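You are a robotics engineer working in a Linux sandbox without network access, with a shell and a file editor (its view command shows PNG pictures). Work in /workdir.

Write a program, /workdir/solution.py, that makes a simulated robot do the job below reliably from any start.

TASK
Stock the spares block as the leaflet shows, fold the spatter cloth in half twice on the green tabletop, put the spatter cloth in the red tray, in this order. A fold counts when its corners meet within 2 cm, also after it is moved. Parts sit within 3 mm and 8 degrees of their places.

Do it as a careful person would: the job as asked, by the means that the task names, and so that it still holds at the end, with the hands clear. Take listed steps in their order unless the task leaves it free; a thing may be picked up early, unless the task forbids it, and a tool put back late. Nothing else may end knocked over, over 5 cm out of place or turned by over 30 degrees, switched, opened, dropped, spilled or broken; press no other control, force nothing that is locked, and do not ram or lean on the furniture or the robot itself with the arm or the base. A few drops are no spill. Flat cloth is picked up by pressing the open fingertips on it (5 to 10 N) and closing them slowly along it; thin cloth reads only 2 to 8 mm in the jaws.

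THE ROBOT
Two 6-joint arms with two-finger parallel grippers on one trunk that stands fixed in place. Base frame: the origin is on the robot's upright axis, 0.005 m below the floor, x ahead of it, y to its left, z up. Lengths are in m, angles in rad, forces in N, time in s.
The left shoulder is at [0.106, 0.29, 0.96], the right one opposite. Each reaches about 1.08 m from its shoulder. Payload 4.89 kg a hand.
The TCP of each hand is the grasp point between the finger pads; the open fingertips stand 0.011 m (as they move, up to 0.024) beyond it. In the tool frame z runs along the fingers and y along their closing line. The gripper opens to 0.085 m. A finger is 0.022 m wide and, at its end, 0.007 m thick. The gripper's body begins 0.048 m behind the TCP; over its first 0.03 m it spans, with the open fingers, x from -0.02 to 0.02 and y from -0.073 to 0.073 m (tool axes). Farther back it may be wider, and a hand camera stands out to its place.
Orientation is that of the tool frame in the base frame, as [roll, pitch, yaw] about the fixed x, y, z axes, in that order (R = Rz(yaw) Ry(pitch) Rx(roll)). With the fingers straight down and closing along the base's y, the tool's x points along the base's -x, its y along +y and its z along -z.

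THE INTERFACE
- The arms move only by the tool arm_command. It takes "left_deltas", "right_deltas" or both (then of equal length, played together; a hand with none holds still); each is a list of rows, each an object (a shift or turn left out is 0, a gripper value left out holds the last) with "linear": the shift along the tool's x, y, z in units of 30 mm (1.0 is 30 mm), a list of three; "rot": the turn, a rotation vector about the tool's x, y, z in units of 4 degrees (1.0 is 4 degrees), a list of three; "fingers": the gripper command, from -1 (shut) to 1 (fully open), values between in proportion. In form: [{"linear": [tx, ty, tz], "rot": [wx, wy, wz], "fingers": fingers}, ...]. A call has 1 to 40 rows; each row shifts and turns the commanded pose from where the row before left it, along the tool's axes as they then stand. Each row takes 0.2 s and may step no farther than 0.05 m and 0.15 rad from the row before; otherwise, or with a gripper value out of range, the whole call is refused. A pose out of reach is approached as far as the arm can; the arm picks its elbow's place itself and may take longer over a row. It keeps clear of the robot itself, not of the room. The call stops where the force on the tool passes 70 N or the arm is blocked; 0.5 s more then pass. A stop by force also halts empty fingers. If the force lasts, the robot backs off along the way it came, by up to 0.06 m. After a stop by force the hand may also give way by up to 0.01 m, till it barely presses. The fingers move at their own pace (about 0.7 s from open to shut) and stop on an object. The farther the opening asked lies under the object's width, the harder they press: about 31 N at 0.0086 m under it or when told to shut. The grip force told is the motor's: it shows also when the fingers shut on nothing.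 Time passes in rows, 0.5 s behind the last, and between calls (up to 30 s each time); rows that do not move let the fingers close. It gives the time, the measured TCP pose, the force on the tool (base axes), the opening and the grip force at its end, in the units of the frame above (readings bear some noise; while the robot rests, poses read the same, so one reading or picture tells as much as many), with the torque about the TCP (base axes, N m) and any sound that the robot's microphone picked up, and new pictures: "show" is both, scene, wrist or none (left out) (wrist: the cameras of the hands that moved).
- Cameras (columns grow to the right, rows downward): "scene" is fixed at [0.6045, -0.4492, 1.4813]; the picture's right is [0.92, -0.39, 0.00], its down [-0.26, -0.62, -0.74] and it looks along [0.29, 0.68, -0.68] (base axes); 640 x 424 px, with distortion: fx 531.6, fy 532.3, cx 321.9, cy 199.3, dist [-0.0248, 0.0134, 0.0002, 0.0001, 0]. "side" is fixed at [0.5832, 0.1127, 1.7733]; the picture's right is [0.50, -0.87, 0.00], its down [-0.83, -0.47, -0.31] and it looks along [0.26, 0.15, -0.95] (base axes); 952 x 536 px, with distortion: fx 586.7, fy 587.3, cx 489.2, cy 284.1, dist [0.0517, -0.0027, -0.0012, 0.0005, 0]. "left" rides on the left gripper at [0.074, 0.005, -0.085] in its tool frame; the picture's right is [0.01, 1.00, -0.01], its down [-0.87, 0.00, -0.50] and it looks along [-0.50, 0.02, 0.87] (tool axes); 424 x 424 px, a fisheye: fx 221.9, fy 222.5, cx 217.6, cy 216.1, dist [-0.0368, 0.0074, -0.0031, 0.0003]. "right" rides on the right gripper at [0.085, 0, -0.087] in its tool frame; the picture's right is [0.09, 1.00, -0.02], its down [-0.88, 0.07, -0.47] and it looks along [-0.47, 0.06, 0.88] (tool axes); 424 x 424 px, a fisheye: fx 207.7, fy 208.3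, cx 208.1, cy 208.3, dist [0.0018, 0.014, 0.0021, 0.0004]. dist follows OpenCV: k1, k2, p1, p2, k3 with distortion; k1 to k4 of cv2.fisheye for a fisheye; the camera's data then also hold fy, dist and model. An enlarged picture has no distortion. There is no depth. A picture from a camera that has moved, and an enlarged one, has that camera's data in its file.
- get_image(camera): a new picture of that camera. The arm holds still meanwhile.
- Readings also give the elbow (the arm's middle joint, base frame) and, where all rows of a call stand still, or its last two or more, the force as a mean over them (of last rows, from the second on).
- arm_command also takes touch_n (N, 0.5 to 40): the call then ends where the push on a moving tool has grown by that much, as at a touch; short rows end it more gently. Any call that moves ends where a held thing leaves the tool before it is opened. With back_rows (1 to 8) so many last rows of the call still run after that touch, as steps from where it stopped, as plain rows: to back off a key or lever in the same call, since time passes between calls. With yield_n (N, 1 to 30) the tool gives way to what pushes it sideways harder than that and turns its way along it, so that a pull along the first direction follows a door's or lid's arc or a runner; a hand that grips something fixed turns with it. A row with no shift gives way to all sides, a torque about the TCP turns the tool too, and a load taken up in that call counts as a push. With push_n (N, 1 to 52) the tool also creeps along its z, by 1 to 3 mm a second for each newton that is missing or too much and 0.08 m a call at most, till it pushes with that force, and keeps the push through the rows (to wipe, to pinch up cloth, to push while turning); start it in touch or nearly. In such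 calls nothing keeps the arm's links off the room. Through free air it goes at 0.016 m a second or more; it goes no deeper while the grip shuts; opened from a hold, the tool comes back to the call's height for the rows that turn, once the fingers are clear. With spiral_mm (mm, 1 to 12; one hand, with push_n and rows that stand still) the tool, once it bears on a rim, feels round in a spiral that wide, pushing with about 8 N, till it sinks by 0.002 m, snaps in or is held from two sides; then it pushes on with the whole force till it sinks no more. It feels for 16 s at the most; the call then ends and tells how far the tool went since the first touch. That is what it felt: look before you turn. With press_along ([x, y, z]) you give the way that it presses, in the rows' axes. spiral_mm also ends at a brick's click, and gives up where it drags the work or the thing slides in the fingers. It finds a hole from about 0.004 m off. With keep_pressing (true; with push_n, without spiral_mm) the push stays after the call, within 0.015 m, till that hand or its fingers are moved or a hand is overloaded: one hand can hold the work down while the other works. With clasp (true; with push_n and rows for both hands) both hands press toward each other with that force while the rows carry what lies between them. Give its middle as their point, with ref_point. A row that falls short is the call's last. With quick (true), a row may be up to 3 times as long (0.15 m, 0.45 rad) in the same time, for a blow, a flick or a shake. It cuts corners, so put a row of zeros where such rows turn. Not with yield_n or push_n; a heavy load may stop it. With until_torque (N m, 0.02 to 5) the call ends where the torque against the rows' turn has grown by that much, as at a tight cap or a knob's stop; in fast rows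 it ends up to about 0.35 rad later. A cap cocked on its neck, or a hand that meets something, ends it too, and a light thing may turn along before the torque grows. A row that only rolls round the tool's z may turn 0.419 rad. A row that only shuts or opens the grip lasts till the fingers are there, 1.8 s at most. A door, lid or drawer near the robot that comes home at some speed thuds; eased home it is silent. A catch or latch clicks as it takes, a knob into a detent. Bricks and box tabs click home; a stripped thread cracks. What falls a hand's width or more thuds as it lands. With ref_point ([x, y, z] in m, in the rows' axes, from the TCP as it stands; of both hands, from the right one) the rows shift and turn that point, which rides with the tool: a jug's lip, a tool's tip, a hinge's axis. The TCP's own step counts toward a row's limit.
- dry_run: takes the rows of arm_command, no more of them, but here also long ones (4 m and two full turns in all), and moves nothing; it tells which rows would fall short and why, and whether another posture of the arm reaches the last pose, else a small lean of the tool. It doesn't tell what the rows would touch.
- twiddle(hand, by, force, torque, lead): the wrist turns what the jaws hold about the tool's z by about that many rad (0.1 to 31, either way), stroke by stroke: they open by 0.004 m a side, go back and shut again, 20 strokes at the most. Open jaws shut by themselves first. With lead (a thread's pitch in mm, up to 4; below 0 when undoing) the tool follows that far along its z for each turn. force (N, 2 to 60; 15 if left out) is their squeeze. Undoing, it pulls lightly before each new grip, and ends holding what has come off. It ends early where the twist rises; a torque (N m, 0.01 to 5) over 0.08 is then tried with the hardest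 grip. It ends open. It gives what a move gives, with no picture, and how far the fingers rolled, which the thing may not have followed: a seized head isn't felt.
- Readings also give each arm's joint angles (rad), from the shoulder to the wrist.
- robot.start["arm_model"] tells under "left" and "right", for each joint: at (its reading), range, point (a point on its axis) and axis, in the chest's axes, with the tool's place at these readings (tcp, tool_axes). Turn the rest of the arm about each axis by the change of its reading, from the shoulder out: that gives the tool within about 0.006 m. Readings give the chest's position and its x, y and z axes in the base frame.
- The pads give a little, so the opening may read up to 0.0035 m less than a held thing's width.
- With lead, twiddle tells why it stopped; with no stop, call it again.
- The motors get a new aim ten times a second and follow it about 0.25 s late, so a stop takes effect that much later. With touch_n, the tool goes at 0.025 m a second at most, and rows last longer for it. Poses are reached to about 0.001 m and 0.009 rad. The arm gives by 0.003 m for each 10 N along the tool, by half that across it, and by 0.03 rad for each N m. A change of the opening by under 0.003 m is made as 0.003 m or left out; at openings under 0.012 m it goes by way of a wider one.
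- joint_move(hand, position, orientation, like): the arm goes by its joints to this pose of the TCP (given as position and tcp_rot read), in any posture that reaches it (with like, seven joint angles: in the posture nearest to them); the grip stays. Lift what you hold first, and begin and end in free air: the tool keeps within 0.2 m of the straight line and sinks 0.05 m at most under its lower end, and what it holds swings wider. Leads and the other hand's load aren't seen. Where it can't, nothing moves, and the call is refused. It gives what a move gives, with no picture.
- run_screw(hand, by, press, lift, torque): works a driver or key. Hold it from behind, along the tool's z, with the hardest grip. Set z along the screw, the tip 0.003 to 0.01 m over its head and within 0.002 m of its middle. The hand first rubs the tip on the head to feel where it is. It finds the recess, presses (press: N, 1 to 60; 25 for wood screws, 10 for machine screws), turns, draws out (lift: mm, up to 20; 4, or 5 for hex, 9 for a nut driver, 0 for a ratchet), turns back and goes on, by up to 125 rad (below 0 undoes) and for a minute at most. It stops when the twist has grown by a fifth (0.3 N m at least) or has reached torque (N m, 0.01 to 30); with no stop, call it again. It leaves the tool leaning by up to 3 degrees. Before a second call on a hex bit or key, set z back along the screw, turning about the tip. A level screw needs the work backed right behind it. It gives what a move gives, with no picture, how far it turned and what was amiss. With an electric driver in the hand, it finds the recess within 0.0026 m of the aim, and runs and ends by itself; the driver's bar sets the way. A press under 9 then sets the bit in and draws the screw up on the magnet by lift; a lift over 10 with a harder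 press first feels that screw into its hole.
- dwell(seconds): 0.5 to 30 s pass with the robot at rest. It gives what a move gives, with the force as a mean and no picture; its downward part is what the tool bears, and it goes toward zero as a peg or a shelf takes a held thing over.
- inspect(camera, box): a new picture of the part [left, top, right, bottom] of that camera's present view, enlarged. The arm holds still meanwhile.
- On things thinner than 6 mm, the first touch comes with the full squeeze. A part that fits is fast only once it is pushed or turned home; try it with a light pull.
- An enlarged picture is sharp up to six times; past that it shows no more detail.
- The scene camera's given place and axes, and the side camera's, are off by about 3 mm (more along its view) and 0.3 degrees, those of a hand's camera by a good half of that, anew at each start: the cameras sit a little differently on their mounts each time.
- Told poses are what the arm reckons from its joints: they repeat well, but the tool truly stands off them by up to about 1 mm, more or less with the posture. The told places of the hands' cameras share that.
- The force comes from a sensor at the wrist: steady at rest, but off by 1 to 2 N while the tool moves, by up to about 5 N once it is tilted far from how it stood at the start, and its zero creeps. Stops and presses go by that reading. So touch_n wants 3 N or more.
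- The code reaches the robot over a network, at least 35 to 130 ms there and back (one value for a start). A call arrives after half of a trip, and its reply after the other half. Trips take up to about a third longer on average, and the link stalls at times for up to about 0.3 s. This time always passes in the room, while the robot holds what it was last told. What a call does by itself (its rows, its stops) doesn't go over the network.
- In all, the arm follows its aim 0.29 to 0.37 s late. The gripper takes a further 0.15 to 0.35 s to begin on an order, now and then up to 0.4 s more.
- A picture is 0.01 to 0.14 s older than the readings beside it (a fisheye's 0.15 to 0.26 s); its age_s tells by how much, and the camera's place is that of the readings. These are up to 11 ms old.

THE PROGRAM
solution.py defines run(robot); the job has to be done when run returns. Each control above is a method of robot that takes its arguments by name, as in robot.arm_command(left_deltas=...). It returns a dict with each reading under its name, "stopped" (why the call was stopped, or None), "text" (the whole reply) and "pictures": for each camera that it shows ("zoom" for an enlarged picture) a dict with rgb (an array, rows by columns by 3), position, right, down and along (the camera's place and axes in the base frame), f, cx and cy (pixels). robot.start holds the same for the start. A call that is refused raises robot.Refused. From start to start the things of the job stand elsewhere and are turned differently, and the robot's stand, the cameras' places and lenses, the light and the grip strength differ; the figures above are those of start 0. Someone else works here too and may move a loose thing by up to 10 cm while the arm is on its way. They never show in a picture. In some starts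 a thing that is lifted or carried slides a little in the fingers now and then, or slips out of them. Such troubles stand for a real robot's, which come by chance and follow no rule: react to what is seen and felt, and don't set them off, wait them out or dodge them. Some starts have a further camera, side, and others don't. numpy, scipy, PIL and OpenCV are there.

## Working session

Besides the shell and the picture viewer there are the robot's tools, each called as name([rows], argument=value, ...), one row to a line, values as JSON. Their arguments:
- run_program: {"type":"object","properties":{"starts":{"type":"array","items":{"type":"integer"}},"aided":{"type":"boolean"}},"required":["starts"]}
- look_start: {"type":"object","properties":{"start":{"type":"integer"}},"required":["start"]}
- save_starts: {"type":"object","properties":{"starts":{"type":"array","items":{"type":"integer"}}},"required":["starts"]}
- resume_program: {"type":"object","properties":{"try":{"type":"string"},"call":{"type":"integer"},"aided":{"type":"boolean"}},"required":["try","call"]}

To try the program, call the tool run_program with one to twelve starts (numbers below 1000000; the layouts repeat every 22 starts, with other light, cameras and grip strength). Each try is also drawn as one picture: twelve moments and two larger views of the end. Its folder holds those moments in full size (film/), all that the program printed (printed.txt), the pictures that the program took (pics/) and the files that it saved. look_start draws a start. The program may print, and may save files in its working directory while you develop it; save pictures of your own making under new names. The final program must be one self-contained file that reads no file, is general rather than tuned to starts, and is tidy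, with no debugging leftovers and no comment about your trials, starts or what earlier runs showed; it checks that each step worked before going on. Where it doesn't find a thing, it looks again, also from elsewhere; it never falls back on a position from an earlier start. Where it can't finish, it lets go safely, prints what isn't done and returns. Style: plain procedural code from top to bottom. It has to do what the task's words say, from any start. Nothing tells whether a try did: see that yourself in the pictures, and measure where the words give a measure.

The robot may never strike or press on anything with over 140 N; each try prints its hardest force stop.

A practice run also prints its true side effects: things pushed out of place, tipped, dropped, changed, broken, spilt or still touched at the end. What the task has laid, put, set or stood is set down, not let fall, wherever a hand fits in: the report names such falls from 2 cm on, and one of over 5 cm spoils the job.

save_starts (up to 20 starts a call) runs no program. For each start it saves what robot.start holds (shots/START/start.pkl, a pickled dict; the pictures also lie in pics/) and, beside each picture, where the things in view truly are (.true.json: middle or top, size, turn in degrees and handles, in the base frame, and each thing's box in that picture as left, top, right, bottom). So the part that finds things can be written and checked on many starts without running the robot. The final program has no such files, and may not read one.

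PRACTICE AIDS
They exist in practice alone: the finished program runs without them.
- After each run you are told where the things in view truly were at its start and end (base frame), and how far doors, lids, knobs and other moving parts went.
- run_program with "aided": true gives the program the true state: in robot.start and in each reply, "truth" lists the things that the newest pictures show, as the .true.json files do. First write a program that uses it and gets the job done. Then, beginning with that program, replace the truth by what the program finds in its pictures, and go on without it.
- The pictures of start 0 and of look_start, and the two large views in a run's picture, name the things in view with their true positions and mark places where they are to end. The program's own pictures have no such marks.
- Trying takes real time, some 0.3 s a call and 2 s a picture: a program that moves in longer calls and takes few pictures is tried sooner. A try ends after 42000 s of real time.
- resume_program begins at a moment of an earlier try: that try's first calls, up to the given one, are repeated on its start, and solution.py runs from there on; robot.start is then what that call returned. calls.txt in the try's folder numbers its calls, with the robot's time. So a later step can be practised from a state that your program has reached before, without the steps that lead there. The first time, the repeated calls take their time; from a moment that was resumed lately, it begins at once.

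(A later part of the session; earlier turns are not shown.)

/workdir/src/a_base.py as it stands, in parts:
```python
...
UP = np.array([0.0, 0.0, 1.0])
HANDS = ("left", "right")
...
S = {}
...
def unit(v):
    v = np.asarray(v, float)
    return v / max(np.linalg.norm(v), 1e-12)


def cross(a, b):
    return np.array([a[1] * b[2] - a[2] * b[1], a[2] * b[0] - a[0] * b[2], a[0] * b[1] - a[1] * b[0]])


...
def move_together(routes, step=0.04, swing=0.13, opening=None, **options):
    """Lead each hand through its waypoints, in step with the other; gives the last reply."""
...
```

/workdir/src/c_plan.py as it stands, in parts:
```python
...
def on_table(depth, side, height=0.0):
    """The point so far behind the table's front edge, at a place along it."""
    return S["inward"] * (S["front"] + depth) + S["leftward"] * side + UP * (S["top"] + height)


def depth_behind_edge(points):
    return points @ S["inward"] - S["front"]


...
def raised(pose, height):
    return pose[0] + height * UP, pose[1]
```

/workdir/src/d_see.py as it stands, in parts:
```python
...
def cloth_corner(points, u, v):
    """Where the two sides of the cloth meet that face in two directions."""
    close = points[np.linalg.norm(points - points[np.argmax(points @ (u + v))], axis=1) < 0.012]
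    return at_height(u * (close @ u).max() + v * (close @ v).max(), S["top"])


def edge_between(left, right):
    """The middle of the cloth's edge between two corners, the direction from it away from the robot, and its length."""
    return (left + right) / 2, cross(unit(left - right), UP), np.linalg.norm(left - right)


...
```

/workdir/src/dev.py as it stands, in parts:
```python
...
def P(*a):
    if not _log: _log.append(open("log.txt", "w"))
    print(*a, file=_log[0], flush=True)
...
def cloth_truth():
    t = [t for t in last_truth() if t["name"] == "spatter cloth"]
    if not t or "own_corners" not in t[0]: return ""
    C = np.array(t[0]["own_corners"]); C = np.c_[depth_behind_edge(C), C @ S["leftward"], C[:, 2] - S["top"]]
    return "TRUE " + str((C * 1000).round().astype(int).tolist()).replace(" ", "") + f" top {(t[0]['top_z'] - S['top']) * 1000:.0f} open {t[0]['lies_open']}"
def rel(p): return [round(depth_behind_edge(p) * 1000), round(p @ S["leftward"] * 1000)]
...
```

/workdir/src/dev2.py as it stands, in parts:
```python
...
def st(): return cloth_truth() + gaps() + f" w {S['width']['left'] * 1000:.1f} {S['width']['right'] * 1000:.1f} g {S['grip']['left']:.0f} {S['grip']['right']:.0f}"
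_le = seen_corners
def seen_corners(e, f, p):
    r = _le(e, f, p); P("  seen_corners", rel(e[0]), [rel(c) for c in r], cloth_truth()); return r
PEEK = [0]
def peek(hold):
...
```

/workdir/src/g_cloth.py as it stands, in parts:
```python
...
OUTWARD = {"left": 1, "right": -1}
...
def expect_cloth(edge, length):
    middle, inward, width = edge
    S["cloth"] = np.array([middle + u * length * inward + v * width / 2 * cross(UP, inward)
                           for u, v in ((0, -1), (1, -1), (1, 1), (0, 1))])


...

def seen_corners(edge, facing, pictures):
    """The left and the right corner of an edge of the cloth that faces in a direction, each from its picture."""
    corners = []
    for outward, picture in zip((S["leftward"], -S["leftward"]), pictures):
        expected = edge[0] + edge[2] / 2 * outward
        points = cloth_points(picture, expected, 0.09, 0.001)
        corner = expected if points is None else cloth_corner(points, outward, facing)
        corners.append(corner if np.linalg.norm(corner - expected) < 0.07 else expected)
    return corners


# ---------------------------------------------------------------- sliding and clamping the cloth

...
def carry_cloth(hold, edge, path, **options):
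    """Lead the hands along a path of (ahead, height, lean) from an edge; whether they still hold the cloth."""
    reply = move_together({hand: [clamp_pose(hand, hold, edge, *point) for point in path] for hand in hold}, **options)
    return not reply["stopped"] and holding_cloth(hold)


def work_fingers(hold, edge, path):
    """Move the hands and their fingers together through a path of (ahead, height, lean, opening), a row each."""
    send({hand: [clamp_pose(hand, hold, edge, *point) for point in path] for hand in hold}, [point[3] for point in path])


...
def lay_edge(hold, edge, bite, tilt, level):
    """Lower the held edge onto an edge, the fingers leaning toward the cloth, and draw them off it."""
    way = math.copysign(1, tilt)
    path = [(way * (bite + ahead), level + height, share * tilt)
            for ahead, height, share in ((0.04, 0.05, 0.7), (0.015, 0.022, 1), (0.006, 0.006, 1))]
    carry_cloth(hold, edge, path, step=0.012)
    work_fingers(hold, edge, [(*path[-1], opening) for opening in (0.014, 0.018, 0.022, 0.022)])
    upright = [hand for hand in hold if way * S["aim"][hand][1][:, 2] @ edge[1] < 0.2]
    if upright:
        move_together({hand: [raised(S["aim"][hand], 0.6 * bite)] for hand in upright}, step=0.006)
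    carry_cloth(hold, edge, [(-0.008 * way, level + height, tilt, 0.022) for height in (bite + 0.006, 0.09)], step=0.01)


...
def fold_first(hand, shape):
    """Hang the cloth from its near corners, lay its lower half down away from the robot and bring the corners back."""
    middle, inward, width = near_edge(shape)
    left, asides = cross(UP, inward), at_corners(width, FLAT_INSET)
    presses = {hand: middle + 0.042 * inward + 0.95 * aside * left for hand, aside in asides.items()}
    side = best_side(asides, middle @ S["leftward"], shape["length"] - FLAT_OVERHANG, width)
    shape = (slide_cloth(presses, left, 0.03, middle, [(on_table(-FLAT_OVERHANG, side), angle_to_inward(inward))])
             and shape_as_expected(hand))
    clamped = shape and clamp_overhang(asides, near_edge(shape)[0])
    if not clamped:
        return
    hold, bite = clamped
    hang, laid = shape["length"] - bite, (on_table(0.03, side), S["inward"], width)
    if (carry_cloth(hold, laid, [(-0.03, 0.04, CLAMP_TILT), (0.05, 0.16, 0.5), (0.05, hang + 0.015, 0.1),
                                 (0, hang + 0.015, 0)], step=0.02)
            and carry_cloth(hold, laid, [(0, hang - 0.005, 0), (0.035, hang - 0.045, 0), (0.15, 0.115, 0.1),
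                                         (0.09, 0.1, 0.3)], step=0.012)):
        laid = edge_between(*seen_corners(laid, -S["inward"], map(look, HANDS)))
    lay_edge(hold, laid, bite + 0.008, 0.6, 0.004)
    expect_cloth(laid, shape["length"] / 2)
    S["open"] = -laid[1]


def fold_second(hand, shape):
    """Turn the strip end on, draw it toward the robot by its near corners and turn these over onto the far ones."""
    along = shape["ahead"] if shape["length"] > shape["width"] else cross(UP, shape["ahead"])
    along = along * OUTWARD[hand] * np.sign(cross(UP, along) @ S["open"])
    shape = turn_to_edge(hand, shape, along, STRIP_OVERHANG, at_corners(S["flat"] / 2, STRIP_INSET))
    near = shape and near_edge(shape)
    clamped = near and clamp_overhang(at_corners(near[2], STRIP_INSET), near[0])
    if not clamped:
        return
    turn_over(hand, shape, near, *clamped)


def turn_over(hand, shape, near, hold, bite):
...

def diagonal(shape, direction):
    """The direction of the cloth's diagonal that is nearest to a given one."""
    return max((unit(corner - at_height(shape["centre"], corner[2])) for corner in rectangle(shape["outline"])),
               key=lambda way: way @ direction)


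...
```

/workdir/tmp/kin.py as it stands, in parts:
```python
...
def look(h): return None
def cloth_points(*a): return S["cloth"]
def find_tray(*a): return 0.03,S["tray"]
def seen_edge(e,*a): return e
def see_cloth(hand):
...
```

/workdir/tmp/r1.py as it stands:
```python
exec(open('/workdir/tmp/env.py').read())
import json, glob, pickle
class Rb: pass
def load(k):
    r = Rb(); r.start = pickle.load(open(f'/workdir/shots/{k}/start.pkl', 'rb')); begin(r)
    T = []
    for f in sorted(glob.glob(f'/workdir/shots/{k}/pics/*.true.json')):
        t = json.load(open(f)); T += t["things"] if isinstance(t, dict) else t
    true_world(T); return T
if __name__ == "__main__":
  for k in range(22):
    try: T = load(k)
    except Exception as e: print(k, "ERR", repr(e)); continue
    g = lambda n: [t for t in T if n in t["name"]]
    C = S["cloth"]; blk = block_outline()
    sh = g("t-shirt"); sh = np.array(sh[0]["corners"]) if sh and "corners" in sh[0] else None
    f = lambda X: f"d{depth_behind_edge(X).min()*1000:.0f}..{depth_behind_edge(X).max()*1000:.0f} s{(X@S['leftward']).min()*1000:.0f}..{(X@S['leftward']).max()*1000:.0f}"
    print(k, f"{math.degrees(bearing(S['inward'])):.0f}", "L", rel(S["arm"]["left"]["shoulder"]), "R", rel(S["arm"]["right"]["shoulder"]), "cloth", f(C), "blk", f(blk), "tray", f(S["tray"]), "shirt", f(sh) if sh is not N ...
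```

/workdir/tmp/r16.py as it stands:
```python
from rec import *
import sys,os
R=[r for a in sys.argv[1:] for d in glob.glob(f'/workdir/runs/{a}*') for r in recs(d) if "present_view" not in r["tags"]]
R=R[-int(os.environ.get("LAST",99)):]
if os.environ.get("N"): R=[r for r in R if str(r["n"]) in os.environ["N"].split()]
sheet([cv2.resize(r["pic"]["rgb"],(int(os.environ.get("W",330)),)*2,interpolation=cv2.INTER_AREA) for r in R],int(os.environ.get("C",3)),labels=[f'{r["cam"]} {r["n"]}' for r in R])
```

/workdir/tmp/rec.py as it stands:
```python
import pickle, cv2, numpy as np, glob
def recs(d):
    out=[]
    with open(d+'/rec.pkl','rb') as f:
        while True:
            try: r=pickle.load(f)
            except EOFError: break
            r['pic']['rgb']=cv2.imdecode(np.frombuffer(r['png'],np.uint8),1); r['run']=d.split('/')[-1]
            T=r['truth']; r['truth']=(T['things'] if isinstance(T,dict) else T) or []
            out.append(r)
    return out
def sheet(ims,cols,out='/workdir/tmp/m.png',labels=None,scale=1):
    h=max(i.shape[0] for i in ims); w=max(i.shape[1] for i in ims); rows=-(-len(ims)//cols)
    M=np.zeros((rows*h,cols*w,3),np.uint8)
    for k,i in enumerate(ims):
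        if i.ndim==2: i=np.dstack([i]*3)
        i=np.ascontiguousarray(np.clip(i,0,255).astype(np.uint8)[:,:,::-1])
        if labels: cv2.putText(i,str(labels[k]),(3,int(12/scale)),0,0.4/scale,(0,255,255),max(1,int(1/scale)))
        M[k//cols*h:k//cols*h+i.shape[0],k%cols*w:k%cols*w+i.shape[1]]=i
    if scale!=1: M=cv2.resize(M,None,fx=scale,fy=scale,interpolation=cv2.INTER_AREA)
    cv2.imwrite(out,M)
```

View /workdir/tmp/m.png

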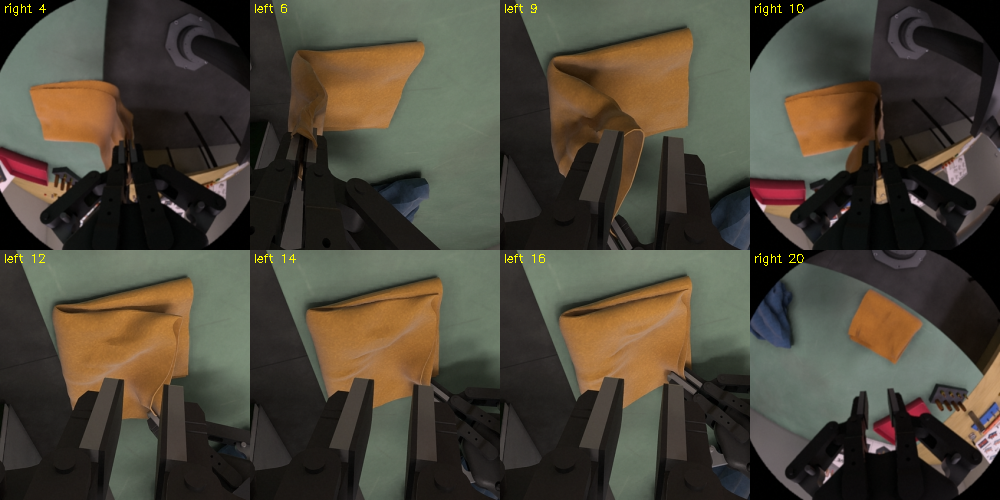

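```bash
cd /workdir; python - <<'E'
p='/workdir/src/g_cloth.py'; s=open(p).read()
a=s.index('def seen_corners'); b=s.index('# ---------------------------------------------------------------- sliding and clamping')
s=s[:a]+'''def seen_corner(hand, edge, facing):
    """The corner on a hand's side of an edge of the cloth that faces in a direction, as that hand sees it."""
    outward = OUTWARD[hand] * S["leftward"]
    expected = edge[0] + edge[2] / 2 * outward
    points = cloth_points(look(hand), expected, 0.09, 0.001)
    corner = expected if points is None else cloth_corner(points, outward, facing)
    return corner if np.linalg.norm(corner - expected) < 0.07 else expected


'''+s[b:]
s=s.replace('edge_between(*seen_corners(laid, -S["inward"], map(look, HANDS)))','edge_between(*(seen_corner(name, laid, -S["inward"]) for name in HANDS))')
s=s.replace('''    upright = [hand for hand in hold if way * S["aim"][hand][1][:, 2] @ edge[1] < 0.2]
    if upright:
        move_together({hand: [raised(S["aim"][hand], 0.6 * bite)] for hand in upright}, step=0.006)
''','')
s=s.replace("((0.04, 0.05, 0.7), (0.015, 0.022, 1), (0.006, 0.006, 1))","((0.038, 0.05, 0.7), (0.014, 0.022, 1), (0.007, 0.006, 1))")
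a=s.index('    turn_over(hand, shape, near, *clamped)'); b=s.index('def diagonal')
s=s[:a]+'''    (hold, bite), half, side = clamped, shape["length"] / 2, near[0] @ S["leftward"]
    far = (on_table(half, side), S["inward"], near[2])
    arc = [((bite - half) * math.cos(angle), (half - bite) * math.sin(angle), 0.6 - 0.6 * angle)
           for angle in np.linspace(0.2, 1.1, 5)]
    carry_cloth(hold, (on_table(0.028, side), S["inward"], 0), arc, step=0.012)
    crease = (on_table(depth_behind_edge(seen_corner(hand, far, S["inward"])) - half, side), S["inward"], 0)
    height = half - bite - 0.02
    carry_cloth(hold, crease, [(0.025, height, -0.35)], step=0.012)

    # Past the upright, the stiff folded side goes on by itself; held any longer, it would drag the lower half along.
    helper = {name: hold.pop(name) for name in HANDS if name != hand}
    work_fingers(helper, crease, [(0.025 + 0.012 * k, height + 0.008 * k, -0.35, 0.014) for k in (0, 0, *range(7))])
    outward = OUTWARD[hand] * (near[2] / 2 - 0.004)
    carry_cloth(helper, (crease[0] - 1.5 * outward * S["leftward"], S["inward"], 0), [(0.06, height + 0.1, 0, 0.014)])
    corner = seen_corner(hand, far, S["inward"])
    way = unit(corner - crease[0] - outward * S["leftward"])
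    far = (corner - outward * cross(UP, way), way, near[2])
    lay_edge(hold, far, bite + 0.001, -0.6, 0.008)
    expect_cloth(far, -half)
    S["open"] = S["inward"] + OUTWARD[hand] * S["leftward"]


'''+s[b:]
open(p,'w').write(s)
p='/workdir/src/dev2.py'; s=open(p).read()
a=s.index('_le = seen_corner'); b=s.index('PEEK = [0]')
s=s[:a]+'''_le = seen_corner
def seen_corner(h, e, f):
    r = _le(h, e, f); P("  seen_corner", h, rel(r), cloth_truth()); return r
'''+s[b:]
open(p,'w').write(s)
E
sed -i 's/turn_over/fold_second/' f2; sed -i 's/^def seen_edge(e,\*a): return e/def seen_corner(h,e,f): return e[0]+OUTWARD[h]*e[2]\/2*S["leftward"]/; s/R=paths\[.left.\]\[-1\]\[1\]/R=list(paths.values())[0][-1][1]/' tmp/kin.py
./mk dev2 xf; cd tmp; python kin.py 2>&1 | cut -c1-200; grep -A0 "^# \(2[0-7]\) " ../runs/053_start146/texts.txt | cut -c1-170; cat tx.py; python tx.py ../runs/053_start146 22 27
```

```text
0 l [181, 119] [125 0.00] [125 -0.35] t-0.62 g201 [127 0.00] lay_edge:CL3 lay_edge:CL2 lay_edge:CL3
1 r [249, 204] [212 0.00] [212 -0.35] t-0.62 g202 [210 0.00]
2 r [206, 92] [118 -0.15] [148 -0.35] t-0.62 g204 [146 0.00] lay_edge:CL4 lay_edge:CL2 lay_edge:CL3
3 l [254, 126] [118 0.00] [118 -0.35] t-0.62 g201 [120 0.00] lay_edge:CL2 lay_edge:CL3 lay_edge:CL3
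4 l [247, 106] [103 0.00] [103 -0.35] t-0.62 g201 [105 0.00] lay_edge:CL2 lay_edge:CL2 lay_edge:CL4
5 r [243, 62] [87 -0.45] [117 -0.65] t-0.60 g182 [115 0.00]
6 l [200, 122] [119 0.00] [119 -0.35] t-0.62 g201 [121 0.00] lay_edge:CL3 lay_edge:CL2 lay_edge:CL2
7 l [257, 126] [125 0.00] [125 -0.35] t-0.62 g201 [127 0.00] lay_edge:CL2 lay_edge:CL3 lay_edge:CL3
8 l [248, 153] [159 0.00] [158 -0.35] t-0.52 g198 [161 0.00] lay_edge:CL3 lay_edge:CL2 lay_edge:CL3
9 r [221, 174] [181 -0.15] [211 -0.35] fold_seco:r2 t-0.62 g208 [209 0.00]
10 r [219, 190] [198 0.00] [198 -0.35] t-0.62 g207 [196 0.00] lay_edge:CL4 lay_edge:CL2 lay_edge:CL3
11 l [242, 89] [105 0.00] [105 -0.35] t-0.62 g200 [107 0.00] lay_edge:CL4 lay_edge:CL2 lay_edge:CL3
12 r [239, 213] [217 0.00] [217 -0.35] t-0.62 g207 [215 0.00] lay_edge:CL3 lay_edge:CL3 lay_edge:CL3
13 l [224, 77] [77 0.00] [77 -0.35] t-0.62 g201 [79 0.00] lay_edge:CL3 lay_edge:CL2 lay_edge:CL4
14 r [226, 150] [173 0.00] [173 -0.35] t-0.62 g207 [171 0.00] lay_edge:CL3 lay_edge:CL2 lay_edge:CL3
15 r [245, 72] [130 -0.45] [170 -0.65] t-0.60 g183 [168 0.00] lay_edge:CL2 lay_edge:CL2 lay_edge:CL3
16 l [276, 139] [134 0.00] [134 -0.35] t-0.62 g201 [136 0.00] lay_edge:CL2 lay_edge:CL3 lay_edge:CL2
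17 l [184, 121] [129 0.00] [129 -0.35] t-0.62 g200 [131 0.00] lay_edge:CL3 lay_edge:CL3 lay_edge:CL4
18 l [187, 120] [126 0.00] [126 -0.35] t-0.62 g201 [128 0.00] lay_edge:CL3 lay_edge:CL2 lay_edge:CL3
19 l [230, 86] [93 0.00] [93 -0.35] t-0.62 g201 [95 0.00] lay_edge:CL2 lay_edge:CL3 lay_edge:CL3
20 r [193, 120] [170 0.00] [170 -0.35] fold_seco:r2 t-0.62 g208 [168 0.00] lay_edge:CL3 lay_edge:CL2 lay_edge:CL2
21 r [285, 214] [206 -0.15] [226 -0.35] fold_seco:r3 t-0.62 g211 [224 0.00]
# 20 inspect ['zoom', 'gather_parts', 'calibrate', 'survey', 'g'] {'camera': 'right', 'box': [102, 205, 245, 348]} 
--
# 21 inspect ['zoom', 'gather_parts', 'calibrate', 'survey', 'g'] {'camera': 'right', 'box': [28, 0, 180, 136]} 
--
# 22 inspect ['zoom', 'gather_parts', 'calibrate', 'survey', 'g'] {'camera': 'right', 'box': [216, 188, 359, 333]} 
--
# 23 arm_command ['send', 'move_together', 'move', 'go', 'g'] {'right_deltas': 10} 
--
# 24 arm_command ['send', 'move_together', 'move', 'go', 'g'] {'right_deltas': 6} 
--
# 25 arm_command ['send', 'move_together', 'move', 'go', 'g'] {'right_deltas': 7} 
--
# 26 arm_command ['send', 'move_together', 'move', 'touch_table', 'calibrate'] {'right_deltas': 14, 'touch_n': 4} 
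--
# 27 arm_command ['send', 'move_together', 'move', 'touch_table', 'calibrate'] {'right_deltas': 2} 
import sys,re,numpy as np
t=open(sys.argv[1]+'/texts.txt').read().split('\n# ')
for b in t:
    b=b.lstrip('# '); n=int(b.split()[0])
    if int(sys.argv[2])<=n<=int(sys.argv[3]) and 'left_position' in b:
        print(n,re.findall(r"'(\w+)'",b.split('\n')[0].split(']')[0])[1:4], re.search(r'time_s: (.*)',b).group(1))
        for h in sys.argv[4:] or ('left','right'):
            g=lambda k:np.array(eval(re.search(h+'_'+k+r': (.*)',b).group(1)))
            print('  ',h[0],g('position').round(3).tolist(),'F',g('ft_force').round().astype(int).tolist(),'M',g('moment').round(2).tolist(),'w',g('width'),'q',g('joint angles').round(2).tolist())
        for l in b.split('\n')[1:]:
            if not re.match('left|right|chest|time_s|stops so',l) and l: print('     ',l[:300])
23 ['move_together', 'move', 'go'] 42.1
   l [0.459, 0.42, 1.131] F [0, 0, -1] M [-0.03, 0.06, 0.02] w 0.0851 q [-0.34, -0.27, 0.0, 1.83, 1.56, 1.57, -0.34]
   r [0.823, -0.089, 0.813] F [-13, -4, 68] M [0.13, -0.3, 0.0] w 0.0 q [0.25, 0.97, 0.0, 0.99, 2.0, 1.57, 0.0]
24 ['move_together', 'move', 'go'] 44.1
   l [0.46, 0.42, 1.13] F [-1, 0, 0] M [-0.03, -0.07, 0.01] w 0.0851 q [-0.34, -0.27, 0.0, 1.83, 1.56, 1.57, -0.34]
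   r [0.84, -0.07, 0.808] F [-1, 1, 8] M [-0.06, 0.04, -0.03] w 0.0 q [0.27, 1.07, 0.0, 0.79, 1.84, 1.58, 0.0]
      stopped in row 6 (right hand): the force on the tool passed its limit at 108 N (the readings are from after the stop); the commanded pose is now the measured one
25 ['move_together', 'move', 'go'] 46.3
   l [0.461, 0.42, 1.13] F [1, 0, -1] M [-0.03, 0.1, 0.01] w 0.0851 q [-0.34, -0.27, 0.0, 1.84, 1.56, 1.57, -0.34]
   r [0.805, -0.11, 0.773] F [0, 0, 0] M [-0.01, 0.03, 0.0] w 0.0 q [0.22, 0.96, 0.0, 1.1, 2.08, 1.56, -0.01]
26 ['move_together', 'move', 'touch_table'] 48.0
   l [0.46, 0.42, 1.13] F [0, 0, 0] M [-0.06, 0.08, 0.01] w 0.0851 q [-0.34, -0.27, 0.0, 1.83, 1.56, 1.57, -0.34]
   r [0.804, -0.11, 0.769] F [0, 0, 2] M [0.04, -0.01, 0.0] w 0.0 q [0.22, 0.97, 0.0, 1.11, 2.08, 1.56, -0.01]
      stopped in row 5 (right hand): the force on the tool changed by as much as was asked; the commanded pose now lies on the row's line, as far along as the tool got
27 ['move_together', 'move', 'touch_table'] 49.1
   l [0.461, 0.42, 1.13] F [0, 0, 0] M [-0.02, 0.08, 0.01] w 0.0851 q [-0.34, -0.27, 0.0, 1.83, 1.56, 1.57, -0.34]
   r [0.803, -0.11, 0.831] F [0, 0, -1] M [0.02, -0.02, -0.01] w 0.0 q [0.22, 0.89, 0.0, 1.08, 1.98, 1.56, -0.01]
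```

```bash
cd /workdir; cat src/c_plan.py
```

```text
# ---------------------------------------------------------------- planning a grip

# The parts from the foot up: the outline as (height, radius), the radius that they rest on when lying,
# the height at which they are gripped from the side and the lowest that the fingers reach when gripped end on.
NOZZLE = {"name": "gas nozzle", "waist": 0.022, "lowest": 0.024, "rest": 0.0088, "sunk": 0.0, "opening": 0.032,
          "outline": np.array([(0, 0.0088), (0.038, 0.0088), (0.051, 0.0072)])}
TIP = {"name": "contact tip", "waist": 0.02, "lowest": 0.016, "rest": 0.0059, "sunk": 0.0117, "opening": 0.026,
       "outline": np.array([(0, 0.0039), (0.012, 0.0039), (0.0121, 0.0068), (0.0275, 0.0068), (0.0276, 0.003),
                            (0.038, 0.003), (0.0443, 0.002)])}
KINDS = (NOZZLE, TIP)
# The block's proportions. All of these are multiplied by the scale that is measured on the block.
BLOCK_LENGTH, BLOCK_WIDTH, BLOCK_HEIGHT, PEG_TOP, PITCH = 0.166, 0.073, 0.0231, 0.0461, 0.0414
PEG_RADIUS, HOLE_RADIUS, NOZZLE_MOUTH = 0.00365, 0.0042, 0.0058
TRAY_RIM, TRAY_FLOOR = 0.038, 0.004
LEAST_SUPPORT = 0.4


def fingertip(opening):
    """How far the fingertips stand beyond the TCP."""
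    return float(np.interp(opening, [0.015, 0.03, 0.045, 0.06, 0.085], [0.0241, 0.0235, 0.0217, 0.019, 0.011]))


def tip_pose(point, R, opening):
    """The pose with the middle between the fingertips over a point and their lowest edge at its height."""
    return point - fingertip(opening) * R[:, 2] + (0.011 * abs(R[2, 0]) + (opening / 2 + 0.007) * abs(R[2, 1])) * UP, R


def lean(direction, angle):
    """The direction of fingers that point down and, by the angle, the given way."""
    return unit(at_height(direction, 0)) * math.sin(angle) - UP * math.cos(angle)


def hand_boxes(opening):
    """One half of the hand as boxes in the tool frame, from the fingertip to the camera: low and high corners."""
    gap, end = opening / 2, fingertip(opening)
    boxes = np.array([(-0.011, 0.011, gap, gap + 0.009, end - 0.012, end),
                      (-0.011, 0.011, gap, gap + 0.012, end - 0.025, end - 0.012),
                      (-0.011, 0.011, gap, gap + 0.016, end - 0.037, end - 0.025),
                      (-0.014, 0.014, gap, gap + 0.024, end - 0.044, end - 0.037),
                      (-0.0195, 0.0195, gap, gap + 0.036, end - 0.056, end - 0.044),
                      (-0.0195, 0.0195, 0.008, 0.062, -0.048, end - 0.056),
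                      (-0.02, 0.02, -0.07, 0.07, -0.075, -0.048),
                      (-0.042, 0.042, -0.05, 0.05, -0.2, -0.075),
                      (-0.062, 0.0, -0.04, 0.04, -0.135, -0.085),
                      (0.04, 0.11, -0.03, 0.03, -0.12, -0.07)])
    return boxes[:, 0::2], boxes[:, 1::2]


def hand_points(opening):
    """Points on the hand behind its pads, in the tool frame."""
    low, high = (corner[3:] for corner in hand_boxes(opening))
    return np.array([(x, y, z) for a, b in zip(low, high) for x in (a[0], b[0]) for y in (-b[1], b[1])
                     for z in np.linspace(a[2], b[2], 3)])


def along_part(part, height):
    return part["foot"] + part["axis"] * height * S["scale"]


def standing(part):
    return part["axis"][2] > 0.7


def on_table(depth, side, height=0.0):
    """The point so far behind the table's front edge, at a place along it."""
    return S["inward"] * (S["front"] + depth) + S["leftward"] * side + UP * (S["top"] + height)


def depth_behind_edge(points):
    return points @ S["inward"] - S["front"]


def on_block(u, v, height):
    """Points given along the block, across it toward the pegs, and above the table."""
    x, y, yaw = S["block"]
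    offsets = np.multiply.outer(u, heading(yaw)) + np.multiply.outer(v, heading(yaw + math.pi / 2)) + height * UP
    return np.array([x, y, S["top"]]) + S["scale"] * offsets


def seats(kind, height=BLOCK_HEIGHT):
    """The four places of a kind of part."""
    return on_block((np.arange(4) - 1.5) * PITCH, np.full(4, PITCH / 2 if kind is NOZZLE else -PITCH / 2), height)


def seated_part(kind, index):
    return {"kind": kind, "foot": seats(kind, BLOCK_HEIGHT - kind["sunk"])[index], "axis": UP}


def obstacles(near, without=None):
    """Balls (x, y, z, radius) that fill the known things round a point."""
    balls = []
    for part in S["loose"] + list(S["seated"].values()):
        if part is not without:
            heights, radii = part["kind"]["outline"].T
            balls += [(*along_part(part, h), np.interp(h, heights, radii) * S["scale"])
                      for h in np.linspace(0.004, heights[-1] - 0.004, 7)]
    u, v = np.meshgrid(np.linspace(-0.5, 0.5, 24) * BLOCK_LENGTH, np.linspace(-0.5, 0.5, 11) * BLOCK_WIDTH)
    balls += [(*p, 0.0) for p in on_block(u.ravel(), v.ravel(), BLOCK_HEIGHT)]
    balls += [(*p, PEG_RADIUS) for drop in (0.003, 0.011, 0.019) for p in seats(NOZZLE, PEG_TOP - drop)]
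    corners = S["tray"]
    for a, b in zip(corners, np.roll(corners, 1, 0)):
        balls += [(*at_height(p, S["top"] + TRAY_RIM), 0.003) for p in np.linspace(a, b, 28)]
    balls = np.array(balls)
    return balls[np.linalg.norm(balls[:, :2] - near[:2], axis=1) < 0.16]


def clearance(pose, opening, balls):
    """The least distance of the hand from the balls."""
    q = (balls[:, :3] - pose[0]) @ pose[1]
    q[:, 1] = np.abs(q[:, 1])
    low, high = hand_boxes(opening)
    beyond = np.maximum(low - q[:, None], q[:, None] - high)
    distance = np.linalg.norm(np.maximum(beyond, 0), axis=2) + np.minimum(beyond.max(2), 0)
    return (distance.min(1) - balls[:, 3]).min(initial=0.05)


def room_cost(hand, pose, opening):
    """Infinite where the hand or the wrist would meet the table or what adjoins it; grows beyond the table's ends."""
    p, R = pose
    body = np.vstack([p + hand_points(opening) @ R.T, posture(hand, p, R)[2]])
    radius = np.append(np.zeros(len(body) - 3), [0.065] * 3)
    height, sideways = body[:, 2] - radius - S["top"], body @ S["leftward"]
    outside = np.maximum(sideways - S["ends"][1], S["ends"][0] - sideways) + radius
    over_table = body @ S["inward"] + radius > S["front"] - 0.011
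    if np.any((over_table & (height < 0.003)) | ((outside > -0.03) & (height < 0.02))):
        return math.inf
    return 20 * np.max(outside - 0.05, where=height < 0.29, initial=0.0)


def pose_cost(hand, pose, opening, balls):
    """How awkward a pose is: near to things, leaning, wound up, or out over the table's ends."""
    p, R = pose
    if not (reaches(hand, p, R) and reaches(hand, p + 0.09 * UP, R, 0.004)):
        return math.inf
    gap = clearance(pose, opening, balls)
    return (3 * math.exp(-gap / 0.002) + 0.5 * math.exp(-gap / 0.008) + 1.5 * (1 + R[2, 2])
            + 0.06 * abs(posture(hand, p, R)[1]) + room_cost(hand, pose, opening))


def lengthwise(part, closing):
    return abs(part["axis"] @ closing) > 0.7


def end_on(part, R):
    return standing(part) or R[:, 2] @ part["axis"] < -0.8


def opening_for(part, closing):
    kind = part["kind"]
    return kind["outline"][-1, 0] * S["scale"] + 0.012 if lengthwise(part, closing) else kind["opening"]


def grip_pose(part, closing, tilt):
    """The pose that has a part between the ends of the pads, leaning about the closing line."""
    R = tool_frame(turn(closing, tilt) @ -UP, closing)
    kind, axis = part["kind"], part["axis"]
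    length, level = kind["outline"][-1, 0], part["foot"][2] - kind["rest"] * S["scale"]
    end = fingertip(length if lengthwise(part, closing) else 0)
    corners = np.array([R @ [x, 0, end] for x in (-0.011, 0.011)])
    p = along_part(part, length / 2 if lengthwise(part, closing) else kind["waist"]) - (end - 0.007) * R[:, 2]
    if end_on(part, R):
        p += axis * ((along_part(part, kind["lowest"]) - p) @ axis - (corners @ axis).min())
    else:
        p += 0.007 * R[2, 0] * R[:, 0]
    return (p if standing(part) else at_height(p, level + 0.002 - corners[:, 2].min())), R


def in_hand(part, pose):
    """A part's foot and axis in the tool frame."""
    return (part["foot"] - pose[0]) @ pose[1], part["axis"] @ pose[1]


def standing_pose(held, foot, closing):
    """The pose that stands a held part upright with its foot at a point."""
    R = tool_frame(UP, closing) @ tool_frame(held[1], np.array([0.0, 1.0, 0.0])).T
    return foot - R @ held[0], R


def laying_pose(part, pose, laid):
    """The pose that lays a part, gripped where it lay, in another place."""
    swing = tool_frame(UP, laid["axis"]) @ tool_frame(UP, part["axis"]).T
    return laid["foot"] + swing @ (pose[0] - part["foot"]), swing @ pose[1]


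def level_directions(count, first=0.0):
    return [heading(first + angle) for angle in np.arange(count) * 2 * math.pi / count]


def cheapest(options):
    return min((option for option in options if option[0] < math.inf), key=lambda option: option[0], default=None)


def grips(hand, part, tilts):
    """The possible grips (cost, closing line, tilt) of a part, best first."""
    balls = obstacles(part["foot"], part)
    lines = level_directions(24) if standing(part) else level_directions(4, bearing(part["axis"]))
    options = [(pose_cost(hand, grip_pose(part, closing, tilt), opening_for(part, closing), balls)
                + 1.5 * lengthwise(part, closing), closing, tilt)
               for closing in lines for tilt in sorted({*tilts, *(-t for t in tilts)})]
    return sorted((option for option in options if option[0] < math.inf), key=lambda option: option[0])


def best_seating(hand, kind, held, seat):
    """The cost and the closing line of the best way to stand a held part on its seat, or None."""
    balls = obstacles(seat)
    balls = balls[(np.linalg.norm(balls[:, :2] - seat[:2], axis=1) > 0.005) & (balls[:, 2] > seat[2] + 0.001)]
    return cheapest((pose_cost(hand, standing_pose(held, seat, closing), kind["opening"] - 0.005, balls), closing)
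                    for closing in level_directions(24))


def seating_grip(hand, part, seat):
    """The best grip (cost, closing line, tilt) from which a part can be stood on its seat, or None."""
    options, seatings = [], {}
    for cost, closing, tilt in grips(hand, part, (0, 0.2, 0.4, 0.6, 0.75) if standing(part) else (1.2, 1.33, 1.45)):
        pose = grip_pose(part, closing, tilt)
        held = in_hand(part, pose)
        if standing(part) or (end_on(part, pose[1]) and pose[1][:, 2] @ S["inward"] > 0.6):
            if tilt not in seatings:
                seatings[tilt] = best_seating(hand, part["kind"], held, seat)
            if seatings[tilt]:
                options.append((cost + seatings[tilt][0] + (4 if standing(part) else 12) * (1 + held[1][2]), closing, tilt))
    return cheapest(options)


def lying_part(kind, waist, axis, level, shift=0.0):
    centre = at_height(waist, level + kind["rest"] * S["scale"])
    return {"kind": kind, "foot": centre + axis * (shift - kind["waist"]) * S["scale"], "axis": axis}


def free_places(part, seat):
    """Free spots by the table's front edge as (cost, point), best first."""
    places, level = [], seat @ S["leftward"]
    for side in np.arange(max(level - 0.3, S["ends"][0] + 0.05), min(level + 0.3, S["ends"][1] - 0.05), 0.025):
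        for depth in (0.06, 0.03):
            point = on_table(depth, side)
            balls = obstacles(point, part)
            room = min(0.05, (np.linalg.norm(balls[:, :2] - point[:2], axis=1) - balls[:, 3]).min(initial=1),
                       -depth_in(S["cloth"], point))
            if room > 0.022:
                places.append((2.6 - 40 * room - 10 * depth + abs(side - level), point))
    return sorted(places, key=lambda place: place[0])


def staging(hand, part, seat):
    """How to lay a part by the table's edge, top outward, so that it can be gripped end on; failing that, nearer.

    Gives (cost, closing line, tilt, the part as laid) or None.
    """
    firsts = grips(hand, part, (0, 0.25, 0.5, 0.7))[:6]
    everything, options, nearer = S["loose"], [], []
    S["loose"] = [other for other in everything if other is not part]
    for place_cost, point in free_places(part, seat):
        if options and place_cost > cheapest(options)[0] - 1.9:
            break
        balls = obstacles(point)
        for axis in [turn(UP, swing) @ -S["inward"] for swing in (0, 0.3, -0.3)] + [part["axis"]]:
            laid = lying_part(part["kind"], point, axis, S["top"])
            way = cheapest((place_cost + cost + pose_cost(hand, laying_pose(part, grip_pose(part, closing, tilt), laid),
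                                                          opening_for(part, closing), balls), closing, tilt, laid)
                           for cost, closing, tilt in firsts)
            if way and axis is part["axis"]:
                nearer.append((way[0] + 10 * np.linalg.norm((point - S["arm"][hand]["shoulder"])[:2]), *way[1:]))
            elif way and (second := seating_grip(hand, laid, seat)):
                options.append((way[0] + second[0], *way[1:]))
    S["loose"] = everything
    return cheapest(options) or cheapest(nearer)


def next_part(hand, kind):
    """Of the loose parts that are easy to grip, the one nearest to the pegs, where room will get scarce."""
    def urgency(part):
        cost = min([grip[0] for grip in grips(hand, part, (0, 0.3, 0.6))], default=1e6)
        return max(cost, 2.5) + np.linalg.norm(seats(NOZZLE) - part["foot"], axis=1).min()
    return min((part for part in S["loose"] if part["kind"] is kind), key=urgency, default=None)


def route_to(hand, pose, height=0.095):
    """Waypoints up, across and down to a pose, with all of the hand at least so high on the way across."""
    start = S["aim"][hand]
    if np.linalg.norm((pose[0] - start[0])[:2]) < 0.008 and angle_between(start[1], pose[1]) < 0.3:
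        return [(at_height(pose[0], max(pose[0][2], start[0][2] - 0.01)), pose[1]), pose]
    body = np.vstack([hand_points(0.03), [0, 0, fingertip(0) + 0.02]])
    level = S["top"] + height - min((body @ R[2]).min() for _, R in [start] + between(hand, start, pose, 12))
    return [(at_height(p, max(p[2], level)), R) for p, R in (start, pose)] + [pose]


def raised(pose, height):
    return pose[0] + height * UP, pose[1]
```

```bash
cd /workdir; cat src/f_parts.py; cd tmp; N="15 17 53 55" W=424 C=2 python r16.py 053_start146
```

```text
# ---------------------------------------------------------------- stocking the block

def holding(hand):
    return S["width"][hand] > 0.005


def look_at_part(hand, part):
    """Measure a part from close by; whether it is still about where it was."""
    middle = along_part(part, 0.024)
    picture = zoom(hand, middle, 0.045)
    seen = [refit_part(picture, part)]
    if seen[0]["support"] < 0.48:
        level = part["foot"][2] - (0 if standing(part) else part["kind"]["rest"] * S["scale"])
        seen += [other for other in find_parts(picture, middle, 0.06, level)
                 if other["kind"] is part["kind"] and np.linalg.norm(along_part(other, 0.024) - middle) < 0.018]
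    best = max(seen, key=lambda other: other["support"])
    if best["support"] > LEAST_SUPPORT:
        part.update(best)
    return best["support"] > LEAST_SUPPORT


def take(hand, part, closing, tilt):
    """Grip a part; gives how it sits in the hand, or None."""
    pose, opening = grip_pose(part, closing, tilt), opening_for(part, closing)
    if not go(hand, route_to(hand, raised(pose, 0.036 if standing(part) else 0.016)), opening=opening):
        return None
    level = 0.0
    if abs(tilt) < 1:
        move(hand, [pose], step=0.005, touch_n=4)
    elif move(hand, [raised(pose, -0.005)], step=0.002, touch_n=4)["stopped"]:
        level = (S["pose"][hand][0] - pose[0])[2] + 0.002
        move(hand, [raised(pose, level - 0.001)])
    if not arrived(hand, pose, 0.007):
        return None
    if set_fingers(hand, 0) < 0.009 * S["scale"]:
        set_fingers(hand, opening)
        return None
    S["taken"] = (S["aim"][hand], opening)
    return in_hand(part, raised(S["pose"][hand], -level))


def set_down(hand, pose, opening):
    """Lower what the hand holds to a pose, let go and lift the hand; whether it got there with the part."""
    if not (go(hand, route_to(hand, raised(pose, 0.014))) and holding(hand)):
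        return False
    move(hand, [raised(pose, -0.0005)], step=0.003, touch_n=3)
    set_fingers(hand, opening)
    S["taken"] = None
    return go(hand, [raised(pose, 0.06)])


def put_back(hand):
    """Return a held part to where it was taken, and leave the fingers open."""
    if S["taken"] and holding(hand):
        set_down(hand, *S["taken"])
    require(not (S["taken"] and holding(hand)), "a part could not be put back")
    S["taken"] = None


def hover_over_seat(hand, kind, held, index):
    """Carry a part over its seat and measure the block from there; gives the pose that stands it there, or None."""
    for _ in range(3):
        seat = seats(kind)[index]
        seating = best_seating(hand, kind, held, seat)
        if not seating:
            return None
        above = raised(standing_pose(held, seat, seating[1]), 0.044 if kind is NOZZLE else 0.032)
        if not (go(hand, route_to(hand, above)) and holding(hand)):
            return None
        if update_block(zoom(hand, seat + 0.01 * UP, 0.075), (0.002, 0.002, 0.02, 0), 0.34, seat):
            return standing_pose(held, seats(kind)[index], seating[1])
        find_work(hand)
    return None


def insert(hand, kind, pose):
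    """Lower a held part onto its peg or into its hole, feeling for it if it meets the rim; whether it went on."""
    start, end, enough = (0.034, 0.0005, 0.014) if kind is NOZZLE else (0.009, -0.008, -0.005)
    if not go(hand, [raised(pose, start)]):
        return False
    move(hand, [raised(pose, end)], step=0.004 if kind is NOZZLE else 0.002, touch_n=3)
    for radius in (4, 9):
        before = S["pose"][hand][0][2]
        if before < pose[0][2] + enough:
            return True
        send({hand: [S["aim"][hand]] * 2}, push_n=8, spiral_mm=radius, press_along=(-UP @ pose[1]).tolist())
        if S["pose"][hand][0][2] < before - 0.005:
            return True
    return False


def seat_part(hand, part, index):
    """Take one part to its seat, by way of the table's edge if it has to be gripped anew; whether it sits."""
    kind, seat = part["kind"], seats(part["kind"])[index]
    for _, closing, tilt in grips(hand, part, (0, 0.25, 0.5, 0.7))[:1]:
        plan = seating_grip(hand, part, seat) if standing(part) else staging(hand, part, seat)
        closing, tilt = plan[1:3] if plan else (closing, tilt)
        go(hand, route_to(hand, raised(grip_pose(part, closing, tilt), 0.06)), opening=opening_for(part, closing))
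    for regrips in range(4):
        if not look_at_part(hand, part):
            return False
        grip = seating_grip(hand, part, seat)
        if grip and (regrips or standing(part) or grip[0] < 3):
            break
        plan = staging(hand, part, seat)
        if grip and not plan:
            break
        if not (plan and regrips < 3 and take(hand, part, *plan[1:3])
                and set_down(hand, laying_pose(part, S["aim"][hand], plan[3]), opening_for(part, plan[1]))):
            return False
        part.update(plan[3])
    held = take(hand, part, *grip[1:])
    S["loose"] = [other for other in S["loose"] if other is not part]
    pose = held and hover_over_seat(hand, kind, held, index)
    if not (pose and insert(hand, kind, pose)):
        return False
    set_fingers(hand, S["width"][hand] + 0.009)
    S["taken"] = None
    move(hand, [(at_height(S["aim"][hand][0], pose[0][2] + 0.06), pose[1])], step=0.02)
    picture = zoom(hand, seat + 0.02 * UP, 0.08)
    update_block(picture, (0.0012, 0.0012, 0.015, 0), 0.3, seat)
    return check_seat(picture, kind, index)


def stock_block(hand):
    """The nozzles onto the pegs, then the contact tips into the holes, the farthest seat first."""
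    hand, setbacks, fruitless = survey(hand, 0), 0, 0
    while kind := next((kind for kind in KINDS if missing(kind)), None):
        index = max(missing(kind), key=lambda i: np.linalg.norm(seats(kind)[i] - S["arm"][hand]["shoulder"]))
        part = next_part(hand, kind)
        worked = part is not None and seat_part(hand, part, index)
        setbacks, fruitless = setbacks + (not worked), 0 if worked else fruitless + 1
        if not worked or len(S["seated"]) == 8:
            put_back(hand)
            require(setbacks < 16 and fruitless < 6, f"a {kind['name']} could not be {'seated' if part else 'found'}")
            hand = survey(hand, max(fruitless - 1, 0))
```

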